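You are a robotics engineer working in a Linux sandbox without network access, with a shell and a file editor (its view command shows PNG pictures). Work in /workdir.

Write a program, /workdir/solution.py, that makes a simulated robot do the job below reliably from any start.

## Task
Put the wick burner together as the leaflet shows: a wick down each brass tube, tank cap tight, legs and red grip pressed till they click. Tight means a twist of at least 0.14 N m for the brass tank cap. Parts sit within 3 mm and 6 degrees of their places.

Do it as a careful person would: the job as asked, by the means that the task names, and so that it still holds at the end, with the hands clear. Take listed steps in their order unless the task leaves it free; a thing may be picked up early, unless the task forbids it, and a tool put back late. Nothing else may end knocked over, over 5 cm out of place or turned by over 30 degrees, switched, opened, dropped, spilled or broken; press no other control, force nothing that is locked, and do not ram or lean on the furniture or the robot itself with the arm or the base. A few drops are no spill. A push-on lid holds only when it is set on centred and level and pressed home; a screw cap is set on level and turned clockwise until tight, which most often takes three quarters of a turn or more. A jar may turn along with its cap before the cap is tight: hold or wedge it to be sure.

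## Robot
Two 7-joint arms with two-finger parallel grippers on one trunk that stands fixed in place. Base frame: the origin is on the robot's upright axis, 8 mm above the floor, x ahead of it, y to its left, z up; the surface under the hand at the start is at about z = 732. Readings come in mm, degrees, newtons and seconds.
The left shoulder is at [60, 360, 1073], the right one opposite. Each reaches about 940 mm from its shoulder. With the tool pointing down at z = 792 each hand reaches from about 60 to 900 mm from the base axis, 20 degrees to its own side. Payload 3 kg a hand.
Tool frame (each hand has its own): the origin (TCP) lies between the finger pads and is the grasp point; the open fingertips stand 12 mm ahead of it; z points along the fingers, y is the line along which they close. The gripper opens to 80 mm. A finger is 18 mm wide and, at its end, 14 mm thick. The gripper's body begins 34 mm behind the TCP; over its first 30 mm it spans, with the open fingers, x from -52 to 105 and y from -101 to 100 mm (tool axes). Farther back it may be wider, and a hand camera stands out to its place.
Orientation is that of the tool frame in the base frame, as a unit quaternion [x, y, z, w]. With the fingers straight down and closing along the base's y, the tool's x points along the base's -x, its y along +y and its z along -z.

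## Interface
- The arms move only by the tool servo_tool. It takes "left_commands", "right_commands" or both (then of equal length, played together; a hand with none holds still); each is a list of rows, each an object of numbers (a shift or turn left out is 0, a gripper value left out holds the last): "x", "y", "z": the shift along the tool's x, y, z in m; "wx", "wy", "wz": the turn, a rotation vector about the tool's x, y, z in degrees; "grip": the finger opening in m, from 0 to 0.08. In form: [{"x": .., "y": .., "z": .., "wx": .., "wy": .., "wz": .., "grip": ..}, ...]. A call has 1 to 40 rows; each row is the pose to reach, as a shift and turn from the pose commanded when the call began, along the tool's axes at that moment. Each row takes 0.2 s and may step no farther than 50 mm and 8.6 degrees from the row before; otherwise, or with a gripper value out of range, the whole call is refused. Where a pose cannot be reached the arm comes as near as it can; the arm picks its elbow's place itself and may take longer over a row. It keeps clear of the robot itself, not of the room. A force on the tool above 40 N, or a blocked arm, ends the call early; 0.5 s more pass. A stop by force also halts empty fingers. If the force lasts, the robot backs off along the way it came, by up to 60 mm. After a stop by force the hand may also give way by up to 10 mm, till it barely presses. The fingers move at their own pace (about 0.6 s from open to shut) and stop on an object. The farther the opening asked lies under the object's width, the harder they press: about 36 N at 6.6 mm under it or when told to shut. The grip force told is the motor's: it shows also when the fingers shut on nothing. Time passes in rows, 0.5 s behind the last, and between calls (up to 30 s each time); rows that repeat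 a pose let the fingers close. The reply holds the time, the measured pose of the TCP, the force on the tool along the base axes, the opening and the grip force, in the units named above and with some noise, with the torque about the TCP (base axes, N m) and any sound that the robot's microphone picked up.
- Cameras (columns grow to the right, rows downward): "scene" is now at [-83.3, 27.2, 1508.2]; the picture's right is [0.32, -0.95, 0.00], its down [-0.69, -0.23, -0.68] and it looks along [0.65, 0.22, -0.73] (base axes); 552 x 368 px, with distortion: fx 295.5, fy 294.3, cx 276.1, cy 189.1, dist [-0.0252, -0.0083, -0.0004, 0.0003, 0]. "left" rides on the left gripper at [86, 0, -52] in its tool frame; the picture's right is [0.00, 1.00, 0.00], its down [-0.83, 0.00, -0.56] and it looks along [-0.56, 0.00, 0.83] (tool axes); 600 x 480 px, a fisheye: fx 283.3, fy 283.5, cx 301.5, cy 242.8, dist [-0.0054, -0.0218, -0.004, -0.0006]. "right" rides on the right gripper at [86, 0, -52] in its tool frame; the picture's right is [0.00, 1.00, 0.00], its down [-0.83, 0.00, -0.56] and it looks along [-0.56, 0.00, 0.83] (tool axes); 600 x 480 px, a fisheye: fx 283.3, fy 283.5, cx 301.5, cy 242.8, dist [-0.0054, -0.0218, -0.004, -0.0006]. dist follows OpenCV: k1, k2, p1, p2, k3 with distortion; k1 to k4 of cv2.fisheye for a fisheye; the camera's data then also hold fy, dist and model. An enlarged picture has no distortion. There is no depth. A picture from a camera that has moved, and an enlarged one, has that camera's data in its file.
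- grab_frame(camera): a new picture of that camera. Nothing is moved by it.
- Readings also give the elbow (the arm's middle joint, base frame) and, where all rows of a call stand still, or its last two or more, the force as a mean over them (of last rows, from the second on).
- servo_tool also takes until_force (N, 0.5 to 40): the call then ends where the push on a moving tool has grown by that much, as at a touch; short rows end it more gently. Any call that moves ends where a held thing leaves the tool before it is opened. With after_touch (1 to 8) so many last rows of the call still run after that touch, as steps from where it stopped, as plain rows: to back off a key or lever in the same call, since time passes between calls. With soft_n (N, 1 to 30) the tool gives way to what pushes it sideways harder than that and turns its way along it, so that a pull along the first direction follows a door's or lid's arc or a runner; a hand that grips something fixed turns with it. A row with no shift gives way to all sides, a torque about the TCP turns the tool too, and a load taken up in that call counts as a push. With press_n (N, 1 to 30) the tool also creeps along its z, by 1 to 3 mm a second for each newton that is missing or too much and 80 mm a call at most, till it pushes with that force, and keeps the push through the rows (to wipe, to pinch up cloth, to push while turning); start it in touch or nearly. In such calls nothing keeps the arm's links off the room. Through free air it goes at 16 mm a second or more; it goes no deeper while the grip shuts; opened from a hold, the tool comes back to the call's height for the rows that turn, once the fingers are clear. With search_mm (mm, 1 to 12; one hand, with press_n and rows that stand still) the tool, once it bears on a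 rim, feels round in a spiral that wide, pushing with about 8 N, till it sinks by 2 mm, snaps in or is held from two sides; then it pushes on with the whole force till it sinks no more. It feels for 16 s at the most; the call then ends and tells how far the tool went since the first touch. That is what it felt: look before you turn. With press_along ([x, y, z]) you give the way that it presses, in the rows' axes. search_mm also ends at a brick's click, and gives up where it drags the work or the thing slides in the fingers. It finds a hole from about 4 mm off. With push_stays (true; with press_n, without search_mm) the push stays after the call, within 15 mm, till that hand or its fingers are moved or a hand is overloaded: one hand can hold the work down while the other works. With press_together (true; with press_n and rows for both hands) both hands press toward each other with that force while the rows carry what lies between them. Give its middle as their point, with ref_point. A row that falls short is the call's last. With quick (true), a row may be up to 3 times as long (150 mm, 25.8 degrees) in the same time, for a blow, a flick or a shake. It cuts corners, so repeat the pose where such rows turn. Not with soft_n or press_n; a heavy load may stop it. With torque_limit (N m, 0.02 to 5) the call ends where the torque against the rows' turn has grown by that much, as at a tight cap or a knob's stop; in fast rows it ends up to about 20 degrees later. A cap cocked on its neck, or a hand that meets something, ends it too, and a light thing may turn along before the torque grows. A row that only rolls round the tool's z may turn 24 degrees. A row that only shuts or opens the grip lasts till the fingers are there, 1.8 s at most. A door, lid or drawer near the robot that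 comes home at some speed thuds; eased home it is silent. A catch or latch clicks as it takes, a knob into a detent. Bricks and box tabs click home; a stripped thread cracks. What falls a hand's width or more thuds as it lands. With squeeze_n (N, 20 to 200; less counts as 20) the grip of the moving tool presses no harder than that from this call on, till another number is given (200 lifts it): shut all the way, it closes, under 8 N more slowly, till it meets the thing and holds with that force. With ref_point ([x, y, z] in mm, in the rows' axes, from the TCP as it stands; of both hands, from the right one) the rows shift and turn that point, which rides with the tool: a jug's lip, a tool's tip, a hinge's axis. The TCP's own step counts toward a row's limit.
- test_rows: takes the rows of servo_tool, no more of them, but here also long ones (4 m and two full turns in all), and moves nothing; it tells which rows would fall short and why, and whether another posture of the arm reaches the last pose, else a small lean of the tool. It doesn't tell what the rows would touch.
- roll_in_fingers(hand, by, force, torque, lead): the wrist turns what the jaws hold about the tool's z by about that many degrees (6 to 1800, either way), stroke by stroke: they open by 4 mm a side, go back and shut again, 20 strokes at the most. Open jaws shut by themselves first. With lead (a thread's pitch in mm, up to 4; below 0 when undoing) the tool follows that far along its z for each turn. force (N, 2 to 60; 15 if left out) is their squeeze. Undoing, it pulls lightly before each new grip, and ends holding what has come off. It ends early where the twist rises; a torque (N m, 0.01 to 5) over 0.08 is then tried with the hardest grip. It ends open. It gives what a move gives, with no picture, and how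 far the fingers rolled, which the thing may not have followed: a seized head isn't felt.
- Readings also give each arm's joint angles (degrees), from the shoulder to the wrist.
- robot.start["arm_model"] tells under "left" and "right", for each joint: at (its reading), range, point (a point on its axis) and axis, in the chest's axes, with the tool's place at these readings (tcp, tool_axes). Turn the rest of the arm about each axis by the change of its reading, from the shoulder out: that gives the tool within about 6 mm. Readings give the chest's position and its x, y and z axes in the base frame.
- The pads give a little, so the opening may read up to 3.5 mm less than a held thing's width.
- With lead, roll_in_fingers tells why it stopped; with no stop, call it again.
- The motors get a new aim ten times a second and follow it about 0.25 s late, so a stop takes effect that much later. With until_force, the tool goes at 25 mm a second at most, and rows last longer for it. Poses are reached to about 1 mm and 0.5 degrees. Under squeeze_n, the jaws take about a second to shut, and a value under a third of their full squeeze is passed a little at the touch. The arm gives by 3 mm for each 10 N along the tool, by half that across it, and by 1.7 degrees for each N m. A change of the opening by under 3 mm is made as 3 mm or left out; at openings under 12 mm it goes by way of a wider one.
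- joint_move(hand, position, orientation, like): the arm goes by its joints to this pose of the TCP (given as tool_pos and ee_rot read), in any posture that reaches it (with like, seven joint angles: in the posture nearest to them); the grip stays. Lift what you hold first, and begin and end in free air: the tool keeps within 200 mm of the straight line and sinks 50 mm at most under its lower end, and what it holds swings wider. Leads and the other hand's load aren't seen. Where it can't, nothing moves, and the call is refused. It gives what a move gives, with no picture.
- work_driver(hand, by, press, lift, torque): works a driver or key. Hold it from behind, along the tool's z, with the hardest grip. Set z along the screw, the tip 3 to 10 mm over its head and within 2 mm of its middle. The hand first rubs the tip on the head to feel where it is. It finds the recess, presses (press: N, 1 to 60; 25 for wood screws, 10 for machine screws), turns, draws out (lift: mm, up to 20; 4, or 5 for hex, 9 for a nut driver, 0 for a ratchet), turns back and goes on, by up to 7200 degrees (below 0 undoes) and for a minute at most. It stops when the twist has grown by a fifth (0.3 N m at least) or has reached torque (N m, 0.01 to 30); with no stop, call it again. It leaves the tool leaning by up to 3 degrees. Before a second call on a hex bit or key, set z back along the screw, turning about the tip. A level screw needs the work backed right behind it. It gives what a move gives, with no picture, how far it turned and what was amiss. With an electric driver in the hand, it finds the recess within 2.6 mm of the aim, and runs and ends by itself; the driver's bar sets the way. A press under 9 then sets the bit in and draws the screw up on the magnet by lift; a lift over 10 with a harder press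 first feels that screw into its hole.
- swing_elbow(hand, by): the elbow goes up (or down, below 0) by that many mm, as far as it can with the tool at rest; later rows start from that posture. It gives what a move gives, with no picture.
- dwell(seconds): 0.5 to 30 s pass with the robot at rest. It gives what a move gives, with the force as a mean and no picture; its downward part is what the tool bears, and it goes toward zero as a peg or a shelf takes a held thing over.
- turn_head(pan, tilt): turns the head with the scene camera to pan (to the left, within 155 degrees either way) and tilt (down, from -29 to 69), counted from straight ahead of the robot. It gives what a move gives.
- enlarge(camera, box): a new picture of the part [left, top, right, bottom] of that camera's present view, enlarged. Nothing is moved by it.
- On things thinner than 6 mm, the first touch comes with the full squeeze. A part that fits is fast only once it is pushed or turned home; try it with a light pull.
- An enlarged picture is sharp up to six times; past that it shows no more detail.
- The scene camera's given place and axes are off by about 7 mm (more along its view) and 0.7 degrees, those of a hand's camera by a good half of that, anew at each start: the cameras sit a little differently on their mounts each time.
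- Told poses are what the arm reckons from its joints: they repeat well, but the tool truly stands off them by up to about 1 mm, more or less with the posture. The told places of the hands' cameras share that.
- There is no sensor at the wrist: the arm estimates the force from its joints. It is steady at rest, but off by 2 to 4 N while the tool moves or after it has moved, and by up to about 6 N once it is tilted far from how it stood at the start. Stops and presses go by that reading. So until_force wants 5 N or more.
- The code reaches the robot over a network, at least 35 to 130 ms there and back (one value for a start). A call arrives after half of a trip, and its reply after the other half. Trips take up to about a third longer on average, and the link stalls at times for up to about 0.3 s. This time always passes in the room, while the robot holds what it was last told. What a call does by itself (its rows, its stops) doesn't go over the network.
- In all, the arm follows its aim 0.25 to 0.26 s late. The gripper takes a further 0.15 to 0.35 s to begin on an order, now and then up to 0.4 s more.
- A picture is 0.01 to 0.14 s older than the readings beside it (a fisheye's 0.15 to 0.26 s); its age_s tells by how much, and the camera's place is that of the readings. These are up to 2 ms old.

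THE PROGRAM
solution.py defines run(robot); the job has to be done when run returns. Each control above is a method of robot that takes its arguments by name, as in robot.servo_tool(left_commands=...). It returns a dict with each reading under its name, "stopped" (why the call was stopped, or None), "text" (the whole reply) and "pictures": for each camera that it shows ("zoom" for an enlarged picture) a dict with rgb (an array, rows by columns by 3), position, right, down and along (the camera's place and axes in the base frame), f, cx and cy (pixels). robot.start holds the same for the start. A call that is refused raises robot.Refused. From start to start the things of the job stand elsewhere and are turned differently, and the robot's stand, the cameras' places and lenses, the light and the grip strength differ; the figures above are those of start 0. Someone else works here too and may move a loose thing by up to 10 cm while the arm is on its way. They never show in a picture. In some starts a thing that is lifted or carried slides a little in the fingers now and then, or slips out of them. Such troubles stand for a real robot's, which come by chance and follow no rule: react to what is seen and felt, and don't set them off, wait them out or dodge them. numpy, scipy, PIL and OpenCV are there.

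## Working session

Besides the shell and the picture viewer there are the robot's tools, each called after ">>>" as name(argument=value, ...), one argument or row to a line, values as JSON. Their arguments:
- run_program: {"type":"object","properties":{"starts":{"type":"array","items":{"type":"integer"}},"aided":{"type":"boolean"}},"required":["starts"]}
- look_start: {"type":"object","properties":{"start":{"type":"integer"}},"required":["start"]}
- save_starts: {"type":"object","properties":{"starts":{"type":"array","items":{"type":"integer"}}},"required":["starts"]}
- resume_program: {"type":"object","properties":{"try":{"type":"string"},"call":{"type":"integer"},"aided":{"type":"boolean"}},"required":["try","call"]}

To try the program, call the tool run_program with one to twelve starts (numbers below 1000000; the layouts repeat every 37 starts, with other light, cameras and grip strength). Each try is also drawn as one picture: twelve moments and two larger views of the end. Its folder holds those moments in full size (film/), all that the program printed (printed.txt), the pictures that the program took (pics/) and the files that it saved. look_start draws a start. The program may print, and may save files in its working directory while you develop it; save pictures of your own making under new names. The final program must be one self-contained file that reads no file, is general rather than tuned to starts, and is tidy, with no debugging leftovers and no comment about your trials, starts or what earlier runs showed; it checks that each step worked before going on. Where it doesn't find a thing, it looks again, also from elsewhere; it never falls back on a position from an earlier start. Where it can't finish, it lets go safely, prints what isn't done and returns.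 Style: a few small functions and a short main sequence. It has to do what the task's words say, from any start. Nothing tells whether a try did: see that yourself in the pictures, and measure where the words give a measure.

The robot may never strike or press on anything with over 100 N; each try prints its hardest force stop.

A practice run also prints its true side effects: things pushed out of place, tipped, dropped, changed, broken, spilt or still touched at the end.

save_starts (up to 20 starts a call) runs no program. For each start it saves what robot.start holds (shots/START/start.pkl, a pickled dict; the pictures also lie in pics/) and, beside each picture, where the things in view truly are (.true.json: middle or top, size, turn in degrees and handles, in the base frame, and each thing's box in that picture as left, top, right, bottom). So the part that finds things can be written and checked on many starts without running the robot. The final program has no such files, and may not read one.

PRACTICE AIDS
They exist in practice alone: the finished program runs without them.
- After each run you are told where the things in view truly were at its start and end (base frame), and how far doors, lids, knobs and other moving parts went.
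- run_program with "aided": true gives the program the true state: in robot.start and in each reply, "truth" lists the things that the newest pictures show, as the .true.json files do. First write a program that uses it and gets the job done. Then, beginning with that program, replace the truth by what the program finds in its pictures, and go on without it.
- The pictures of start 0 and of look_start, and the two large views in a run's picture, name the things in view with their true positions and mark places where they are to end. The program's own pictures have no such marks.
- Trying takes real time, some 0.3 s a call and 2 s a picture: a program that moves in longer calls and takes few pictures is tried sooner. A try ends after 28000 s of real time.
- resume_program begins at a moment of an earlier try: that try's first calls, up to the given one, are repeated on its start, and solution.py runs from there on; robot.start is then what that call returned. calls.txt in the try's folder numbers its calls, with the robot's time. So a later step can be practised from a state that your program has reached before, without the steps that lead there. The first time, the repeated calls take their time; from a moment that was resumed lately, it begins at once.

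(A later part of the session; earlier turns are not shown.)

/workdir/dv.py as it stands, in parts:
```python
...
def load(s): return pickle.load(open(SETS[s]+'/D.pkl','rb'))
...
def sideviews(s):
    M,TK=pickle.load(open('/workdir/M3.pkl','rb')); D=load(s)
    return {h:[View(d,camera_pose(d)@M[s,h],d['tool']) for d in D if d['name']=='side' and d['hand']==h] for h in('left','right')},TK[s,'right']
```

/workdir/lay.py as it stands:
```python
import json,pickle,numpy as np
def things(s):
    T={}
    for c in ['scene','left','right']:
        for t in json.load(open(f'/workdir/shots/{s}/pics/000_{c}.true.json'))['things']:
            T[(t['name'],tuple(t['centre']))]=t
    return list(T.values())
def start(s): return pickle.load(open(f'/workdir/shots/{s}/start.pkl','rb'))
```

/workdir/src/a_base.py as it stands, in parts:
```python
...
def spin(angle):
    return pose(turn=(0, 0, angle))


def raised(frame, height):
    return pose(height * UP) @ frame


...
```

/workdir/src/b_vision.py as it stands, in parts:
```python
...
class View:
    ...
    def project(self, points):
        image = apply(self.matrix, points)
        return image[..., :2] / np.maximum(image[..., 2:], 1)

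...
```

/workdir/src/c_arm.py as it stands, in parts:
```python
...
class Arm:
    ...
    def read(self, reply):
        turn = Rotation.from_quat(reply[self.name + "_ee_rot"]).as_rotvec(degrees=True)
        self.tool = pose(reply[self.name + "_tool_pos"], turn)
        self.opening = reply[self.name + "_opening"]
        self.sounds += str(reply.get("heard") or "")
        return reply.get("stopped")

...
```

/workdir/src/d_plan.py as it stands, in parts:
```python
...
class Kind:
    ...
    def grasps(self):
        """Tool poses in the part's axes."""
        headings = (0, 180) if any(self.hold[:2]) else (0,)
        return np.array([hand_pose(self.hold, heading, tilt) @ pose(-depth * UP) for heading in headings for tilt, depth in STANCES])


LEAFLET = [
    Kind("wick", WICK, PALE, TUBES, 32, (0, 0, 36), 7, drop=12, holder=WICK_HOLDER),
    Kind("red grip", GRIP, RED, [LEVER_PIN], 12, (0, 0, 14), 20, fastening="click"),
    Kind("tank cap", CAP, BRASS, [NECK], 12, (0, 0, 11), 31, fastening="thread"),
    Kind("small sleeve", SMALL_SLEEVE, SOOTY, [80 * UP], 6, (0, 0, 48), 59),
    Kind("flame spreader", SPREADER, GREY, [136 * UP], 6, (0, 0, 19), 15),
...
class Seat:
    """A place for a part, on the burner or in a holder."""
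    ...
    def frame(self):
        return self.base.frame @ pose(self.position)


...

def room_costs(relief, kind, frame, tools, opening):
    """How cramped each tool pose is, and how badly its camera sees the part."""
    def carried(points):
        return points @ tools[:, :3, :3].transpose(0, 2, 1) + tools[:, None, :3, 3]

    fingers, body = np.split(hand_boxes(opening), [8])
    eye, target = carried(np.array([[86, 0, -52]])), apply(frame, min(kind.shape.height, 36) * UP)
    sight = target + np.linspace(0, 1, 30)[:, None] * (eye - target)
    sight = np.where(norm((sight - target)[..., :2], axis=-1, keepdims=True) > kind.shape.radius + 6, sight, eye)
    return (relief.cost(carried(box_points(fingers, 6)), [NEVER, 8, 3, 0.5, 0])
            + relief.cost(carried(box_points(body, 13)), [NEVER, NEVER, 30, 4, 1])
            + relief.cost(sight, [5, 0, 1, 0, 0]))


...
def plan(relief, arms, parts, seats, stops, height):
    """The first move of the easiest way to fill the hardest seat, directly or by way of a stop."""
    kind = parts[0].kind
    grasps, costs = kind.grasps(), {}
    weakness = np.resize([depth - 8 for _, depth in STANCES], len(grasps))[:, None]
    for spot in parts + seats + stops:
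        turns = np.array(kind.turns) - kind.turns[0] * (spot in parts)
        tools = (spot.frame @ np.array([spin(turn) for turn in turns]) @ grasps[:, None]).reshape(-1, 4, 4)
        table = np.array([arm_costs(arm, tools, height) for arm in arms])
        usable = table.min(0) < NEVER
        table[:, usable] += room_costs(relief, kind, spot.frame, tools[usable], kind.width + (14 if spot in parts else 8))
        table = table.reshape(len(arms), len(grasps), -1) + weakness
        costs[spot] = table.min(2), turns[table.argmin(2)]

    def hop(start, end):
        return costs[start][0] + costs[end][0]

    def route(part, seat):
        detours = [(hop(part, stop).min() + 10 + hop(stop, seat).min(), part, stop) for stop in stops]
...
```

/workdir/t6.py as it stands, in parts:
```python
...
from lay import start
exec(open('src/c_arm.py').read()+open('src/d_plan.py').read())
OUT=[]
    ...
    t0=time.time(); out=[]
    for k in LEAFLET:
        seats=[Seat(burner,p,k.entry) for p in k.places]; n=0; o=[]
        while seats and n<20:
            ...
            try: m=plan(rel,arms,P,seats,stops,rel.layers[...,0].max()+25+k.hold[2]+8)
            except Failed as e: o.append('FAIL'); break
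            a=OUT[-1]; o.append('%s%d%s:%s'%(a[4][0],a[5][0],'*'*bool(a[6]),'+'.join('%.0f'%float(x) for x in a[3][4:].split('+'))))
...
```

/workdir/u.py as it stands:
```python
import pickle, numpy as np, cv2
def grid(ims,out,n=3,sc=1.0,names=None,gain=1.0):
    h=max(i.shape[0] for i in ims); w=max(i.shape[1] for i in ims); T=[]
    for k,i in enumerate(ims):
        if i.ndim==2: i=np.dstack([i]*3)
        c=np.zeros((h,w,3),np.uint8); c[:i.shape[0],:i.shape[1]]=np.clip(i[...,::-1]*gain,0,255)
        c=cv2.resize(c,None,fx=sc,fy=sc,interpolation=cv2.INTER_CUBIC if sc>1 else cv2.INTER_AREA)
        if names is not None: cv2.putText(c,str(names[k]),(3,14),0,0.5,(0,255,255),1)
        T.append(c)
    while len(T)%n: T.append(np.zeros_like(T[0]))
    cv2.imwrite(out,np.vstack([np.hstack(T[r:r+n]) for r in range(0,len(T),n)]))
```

```bash
cd /workdir && python3 - <<'EOF'
p='src/d_plan.py'; s=open(p).read()
s=s.replace("""        tools = (spot.frame @ np.array([spin(turn) for turn in turns]) @ grasps[:, None]).reshape(-1, 4, 4)
""","""        frame = spot.frame if spot in parts else raised(spot.frame, spot.drop)
        tools = (frame @ np.array([spin(turn) for turn in turns]) @ grasps[:, None]).reshape(-1, 4, 4)
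""").replace("room_costs(relief, kind, spot.frame, tools","room_costs(relief, kind, frame, tools")
s=s.replace('7, drop=12, holder','7, drop=13, holder').replace('31, fastening="thread"','31, drop=6, fastening="thread"')
open(p,'w').write(s)
p='t6.py'; s=open(p).read()
s=s.replace("Seat(burner,p,k.entry)","Seat(burner,p,k.entry,k.drop)").replace("o.append('FAIL')","o.append('FAIL %s %s'%(P[0].frame[:3,3]-[0,0,z],P[0].frame[:3,2]))").replace("for k in LEAFLET:\n        seats","for k in LEAFLET[:3]:\n        seats")
open(p,'w').write(s)
EOF
(python3 t6.py "range(0,18)" > o1.txt 2>&1 &  python3 t6.py "range(18,37)" > o2.txt 2>&1; wait; cat o1.txt o2.txt)
python3 -c "
from dv import *
R={**pickle.load(open('R1.pkl','rb')),**pickle.load(open('R2.pkl','rb'))}
ims=[];N=[]
for s in (9,14,17,19,21,22,27,29):
    V,t=sideviews(s)
    for v in V['right']:
        u=v.project((R[s,'grip'][0][:3,3]+R[s,'cap'][0][:3,3])/2).astype(int); im=np.pad(v.rgb,((100,100),(100,100),(0,0))); ims.append(im[u[1]:u[1]+200,u[0]:u[0]+200]); N.append(s)
grid(ims,'v/a.png',4,2,N,gain=1.3)
"
```

```text
0 wick l0:1+1 l0:1+1 l0:1+1 l0:1+1 l0:1+1 l0:1+1 l0:1+1 l0:1+1 | red r-10:2+2 | tank l20:23+3 4s
1 wick r0:2+1 r0:2+1 r-10:2+1 r-10:3+1 r-20:4+2 l-20:2+5 l-20:2+3 l-20:2+3 | red  | tank  3s
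2 wick r-10:2+2 r-10:4+2 r-20:4+2 r-20:7+2 l-30:4+7 l-30:4+6 l-20:2+4 l-20:2+4 | red r0:2+2 | tank r-30:12+4 4s
3 wick l-10:1+3 l-10:1+2 l-10:1+2 l0:1+2 l-10:1+2 l0:1+2 l0:1+2 l0:1+1 | red  | tank  3s
4 wick l-10:1+2 l-10:1+2 l0:1+2 l0:1+2 l0:1+2 l0:1+1 l0:1+1 l0:2+1 | red r0:1+2 | tank r0:9+4 4s
5 wick r-10:2+2 r-10:3+1 r-20:3+2 l-10:1+5 l-10:1+2 l-10:1+2 l-10:1+2 l-10:1+2 | red  | tank  4s
6 wick r0:1+1 r0:2+1 r0:2+1 r-10:2+1 r-10:2+1 r-10:3+1 r-20:4+2 r-30:6+3 | red r-20:3+2 | tank r10:2+2 4s
7 wick l0:1+2 l0:1+2 l0:1+1 l0:1+1 l0:1+1 l0:1+1 l0:2+1 l-10:2+1 | red  | tank  3s
8 wick r0:2+1 r0:2+1 r-10:2+1 r-10:2+1 r-10:4+1 r-20:4+2 r-30:6+4 l-30:4+6 | red  | tank  3s
9 wick r0:1+1 r0:2+1 r0:2+1 r-10:2+1 r-10:3+1 r-20:4+2 r-20:5+2 r-30:7+4 | red FAIL [ 592.36 -461.36    9.99] [-0.17  0.98  0.08] | tank r10:20+2 4s
10 wick r0:1+1 r0:2+1 r0:2+1 r-10:2+2 r-10:3+1 r-20:3+2 r-20:5+2 r-30:7+4 | red r-10:2+1 | tank r0:7+3 4s
11 wick r-10:2+1 r-10:2+2 r-20:3+2 r-20:4+2 l-20:2+6 l-20:2+6 l-20:2+4 l-20:2+4 | red  | tank  3s
12 wick r-10:2+2 r-10:3+2 r-20:4+2 l-20:2+5 l-10:1+3 l-10:1+3 l-10:1+2 l-10:1+2 | red r-10:1+1 | tank r-10:5+5 4s
13 wick r0:1+1 r0:1+1 r0:2+1 r-10:2+1 r-10:2+1 r-10:4+1 r-20:4+2 r-30:6+4 | red  | tank  3s
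14 wick r0:1+1 r0:2+1 r0:2+1 r-10:2+1 r-10:2+1 r-10:4+1 r-20:5+2 r-30:6+4 | red FAIL [ 518.84 -499.69    3.54] [0.97 0.02 0.25] | tank r-20:4+2 4s
15 wick r0:2+1 r-10:2+1 r-10:2+1 r-10:3+1 l-10:1+3 l-10:1+2 l-10:1+2 l-10:1+2 | red  | tank  3s
16 wick r-10:2+1 r-10:3+1 r-20:4+2 r-20:5+2 l-20:2+4 l-20:2+3 l-10:2+3 l-10:2+3 | red  | tank  3s
17 wick r-10:2+2 r-10:3+2 r-20:3+2 r-20:5+2 l-20:2+4 l-20:2+4 l-10:1+3 l-10:1+3 | red FAIL [ 588.46 -309.77   11.72] [-0.17  0.98  0.01] | tank r20:15+6 4s
18 wick r0:1+1 r0:1+1 r0:2+1 r0:2+1 r-10:2+1 r-10:3+1 r-20:3+2 r-20:5+2 | red r0:3+2 | tank r-10:8+4 4s
19 wick l-10:1+4 l-10:1+4 l-10:1+3 l-10:1+3 l-10:1+2 l-10:1+2 l0:1+2 l0:1+2 | red l-50:22+11 | tank r20:52+6 4s
20 wick r-10:4+2 l-20:2+5 l-20:2+5 l-20:2+4 l-10:1+2 l-10:1+2 l-10:1+2 l-10:1+2 | red r-10:2+1 | tank r20:20+4 4s
21 wick r0:1+1 r0:1+1 r-10:2+1 r-10:2+1 r-10:2+1 r-10:3+1 r-20:4+2 r-20:7+2 | red FAIL [ 551.17 -501.33   11.74] [-1.    0.   -0.05] | tank r-20:12+6 4s
22 wick l-10:1+2 l-10:1+2 l-10:1+2 l0:1+2 l-10:1+2 l0:2+2 l-10:2+2 l-10:2+1 | red r-50:16+11 | tank r20:11+4 4s
23 wick l-20:2+4 l-20:2+4 l-10:1+4 l-10:1+4 l-10:1+2 l-10:1+2 l-10:1+2 l-10:1+2 | red  | tank  3s
24 wick r0:2+1 r0:2+1 r-10:2+1 r-10:2+1 r-10:3+1 r-20:4+2 l-20:3+5 l-20:3+4 | red r-10:7+1 | tank r0:2+2 4s
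25 wick l-10:1+2 l-10:1+2 l-10:1+2 l0:1+2 l0:1+2 l0:1+1 l0:1+1 l0:2+1 | red r-10:2+1 | tank r30:14+7 4s
26 wick r0:2+1 r0:2+1 r-10:2+2 r-10:3+1 r-20:3+2 r-20:4+2 r-30:6+4 l-30:4+6 | red  | tank  3s
27 wick r-10:2+2 r-10:3+2 r-20:4+3 r-30:5+4 l-30:4+7 l-30:4+6 l-20:2+5 l-20:2+5 | red FAIL [ 638.49 -326.77   10.12] [-0.94 -0.34  0.04] | tank r30:16+25 4s
28 wick r0:2+1 r-10:2+1 r-10:2+1 r-10:3+1 r-20:4+2 r-20:6+2 l-20:3+4 l-20:3+4 | red  | tank  4s
29 wick r-20:3+3 l-20:2+6 l-20:2+6 l-20:2+4 l-10:1+3 l-10:1+2 l-10:1+2 l-10:1+2 | red r0:1+4 | tank FAIL [ 690.87 -264.52    6.93] [-0.07 -0.34  0.94] 4s
30 wick r0:1+2 r0:2+1 r-10:2+2 r-10:2+1 r-10:4+1 r-20:4+3 l-30:4+5 l-20:2+6 | red  | tank  4s
31 wick r-10:2+2 r-10:3+2 r-20:4+3 r-20:6+3 r-30:8+4 l-30:4+8 l-20:2+7 l-20:2+6 | red  | tank  3s
32 wick r-10:2+1 r-10:3+2 r-20:4+2 r-20:5+2 l-10:1+4 l-10:1+4 l-10:1+2 l-10:1+2 | red  | tank  4s
33 wick r-10:2+1 r-10:2+2 r-10:3+2 r-20:4+2 r-20:5+2 r-30:7+4 l-30:4+5 l-20:2+7 | red  | tank  3s
34 wick l-10:1+2 l-10:1+2 l-10:1+2 l0:1+2 l0:1+2 l0:1+1 l0:1+1 l0:2+1 | red  | tank  4s
35 wick r0:2+1 r0:2+1 r-10:2+1 r-10:3+1 r-20:4+2 r-20:7+2 l-20:2+5 l-20:2+5 | red  | tank  3s
36 wick r0:1+1 r0:2+1 r0:2+1 r-10:2+1 r-10:2+1 r-10:4+1 r-20:4+2 l-20:2+6 | red  | tank  3s
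```

View /workdir/v/a.png

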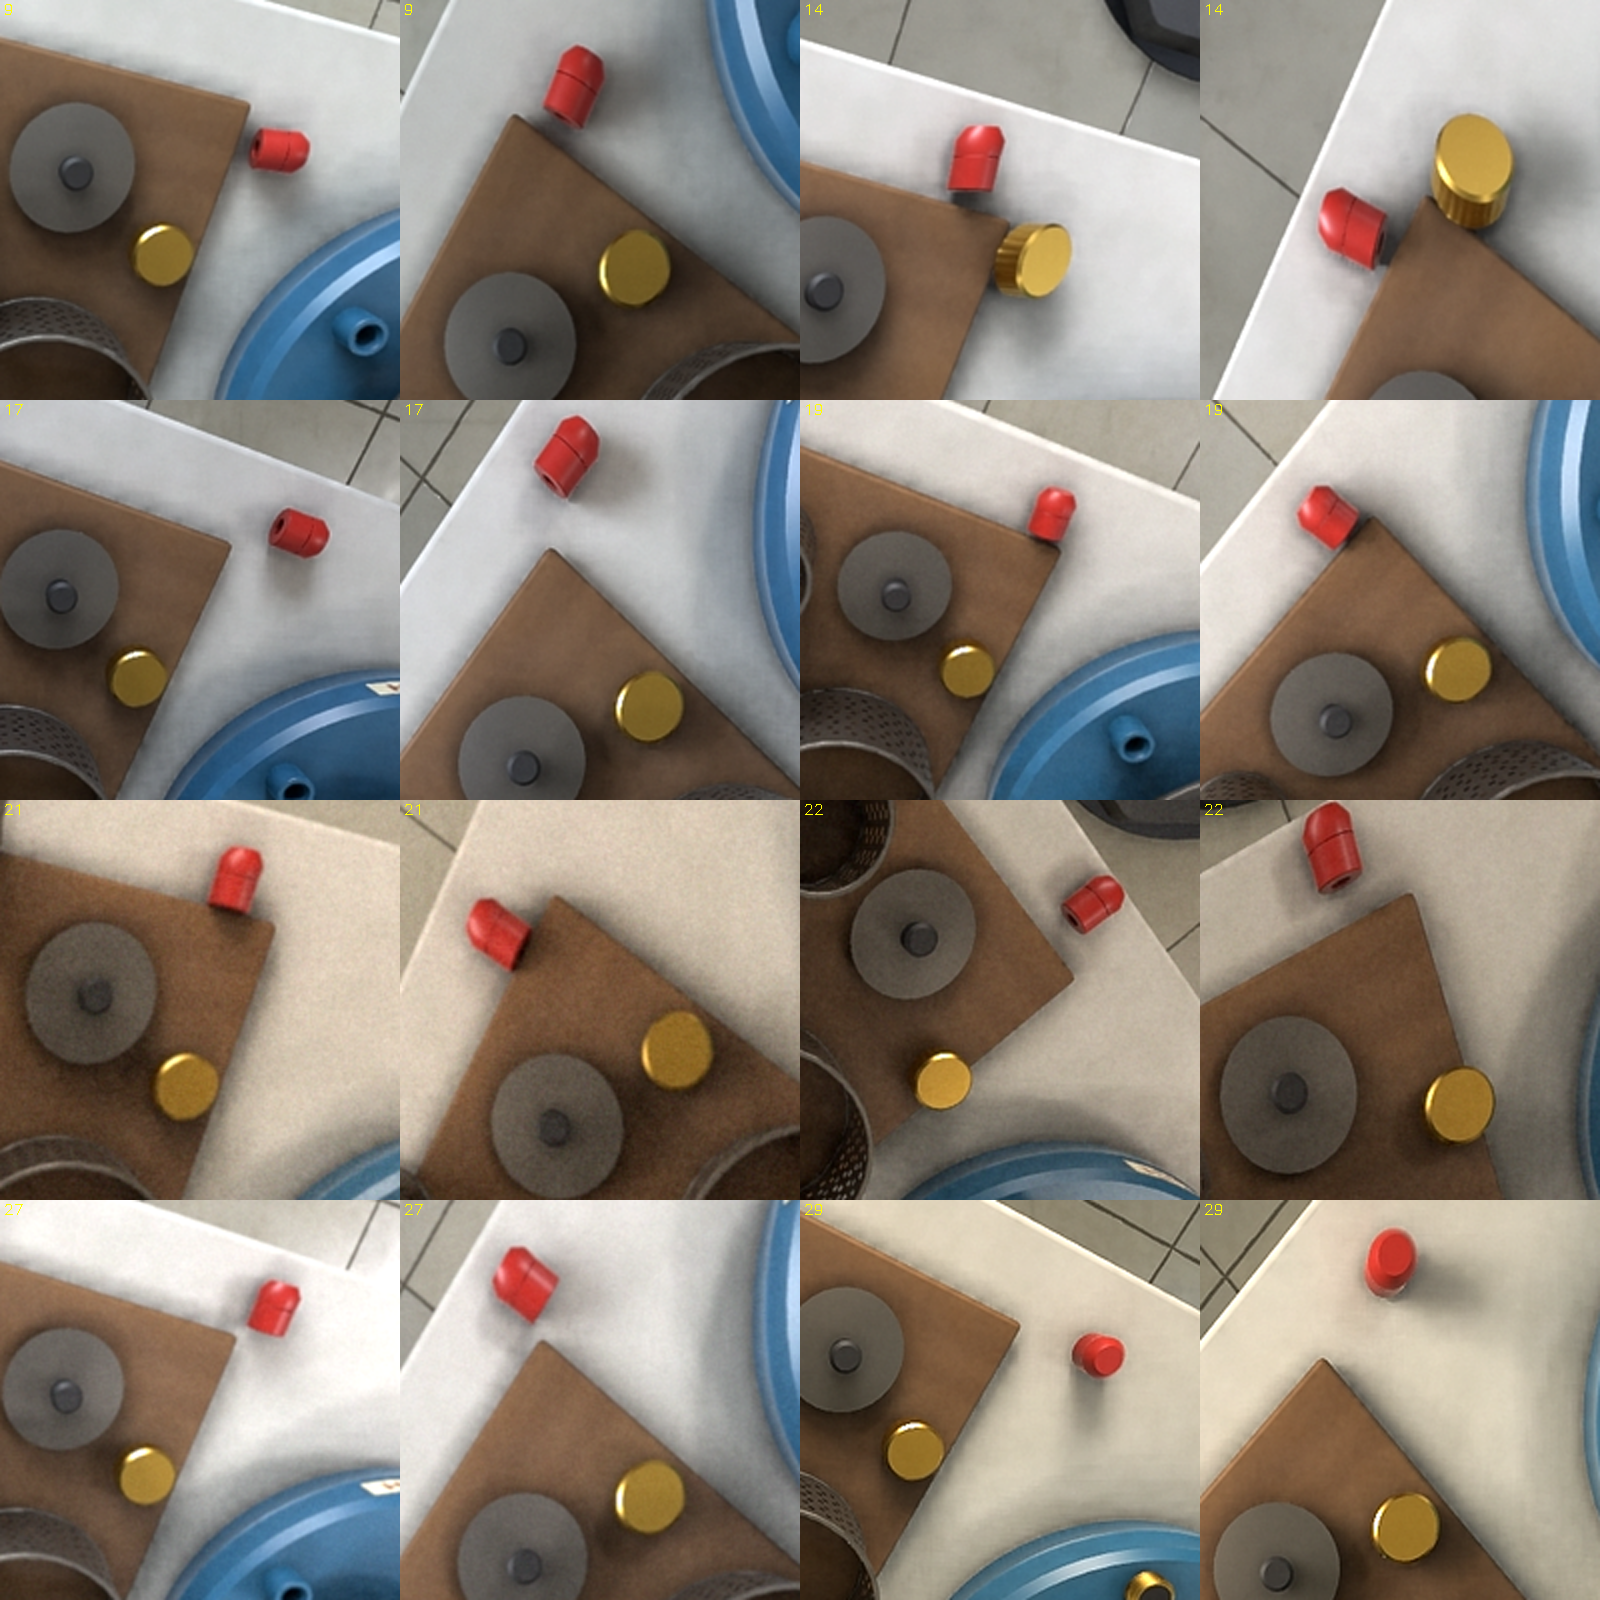

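```bash
cd /workdir && sed -i 's/^STANCES = .*/STANCES = [(tilt, 8) for tilt in range(30, -51, -10)] + [(tilt, depth) for tilt in (-52, -60, 65, 80) for depth in (8, 11, 14)]/' src/d_plan.py && python3 t6.py "(6,9,14,17,19,21,22,24,27)"; python3 -c "
from lay import *
m=start(0)['arm_model']['right']
print(m.keys() if isinstance(m,dict) else '')
print(m)
for s in (9,17): print([t['centre'] for t in things(s) if 'burner tank' in t['name']])"
```

```text
6 wick r0:1+1 r0:2+1 r0:2+1 r-10:2+1 r-10:2+1 r-10:3+1 r-20:4+2 r-30:6+3 | red r-20:3+2 | tank r10:2+2 5s
9 wick r0:1+1 r0:2+1 r0:2+1 r-10:2+1 r-10:3+1 r-20:4+2 r-20:5+2 r-30:7+4 | red FAIL [ 592.36 -461.36    9.99] [-0.17  0.98  0.08] | tank r10:20+2 5s
14 wick r0:1+1 r0:2+1 r0:2+1 r-10:2+1 r-10:2+1 r-10:4+1 r-20:5+2 r-30:6+4 | red r-60:10+24 | tank r-20:4+2 5s
17 wick r-10:2+2 r-10:3+2 r-20:3+2 r-20:5+2 l-20:2+4 l-20:2+4 l-10:1+3 l-10:1+3 | red r80:12+17 | tank r20:15+6 5s
19 wick l-10:1+4 l-10:1+4 l-10:1+3 l-10:1+3 l-10:1+2 l-10:1+2 l0:1+2 l0:1+2 | red r65:4+14 | tank r20:52+6 5s
21 wick r0:1+1 r0:1+1 r-10:2+1 r-10:2+1 r-10:2+1 r-10:3+1 r-20:4+2 r-20:7+2 | red r65:8+14 | tank r-20:12+6 5s
22 wick l-10:1+2 l-10:1+2 l-10:1+2 l0:1+2 l-10:1+2 l0:2+2 l-10:2+2 l-10:2+1 | red r65:8+14 | tank r20:11+4 5s
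24 wick r0:2+1 r0:2+1 r-10:2+1 r-10:2+1 r-10:3+1 r-20:4+2 l-20:3+5 l-20:3+4 | red r-10:7+1 | tank r0:2+2 5s
27 wick r-10:2+2 r-10:3+2 r-20:4+3 r-30:5+4 l-30:4+7 l-30:4+6 l-20:2+5 l-20:2+5 | red r80:1+17 | tank r30:16+25 5s
dict_keys(['at', 'range', 'point', 'axis', 'slides', 'tcp', 'tool_axes'])
{'at': [31.68, 23.55, 4.37, 90.04, -1.9, 66.46, 36.44], 'range': [[-164.0, 164.0], [-99.0, 99.0], [-164.0, 164.0], [6.0, 174.0], [-164.0, 164.0], [-33.0, 179.0], [-209.0, 119.0]], 'point': [[60.0, -360.0, 0.0], [60.0, -360.0, 0.0], [167.4, -293.7, 289.7], [228.3, -248.7, 256.8], [539.6, -22.2, 179.2], [539.6, -22.2, 179.2], [610.4, 30.1, 72.2]], 'axis': [[0.0, 0.0, 1.0], [-0.5252, 0.851, 0.0], [0.34, 0.2099, 0.9167], [-0.5832, 0.8118, 0.0305], [0.7375, 0.5448, -0.3991], [-0.5942, 0.8043, 0.0], [0.0002, 0.0002, -1.0]], 'slides': [False, False, False, False, False, False, False], 'tcp': [610.4, 30.1, -27.8], 'tool_axes': [[-1.0, -0.0002, -0.0002], [-0.0002, 1.0, 0.0002], [0.0002, 0.0002, -1.0]]}
[[705.0, -309.0, 783.0]]
[[732.0, -151.0, 786.0]]
```

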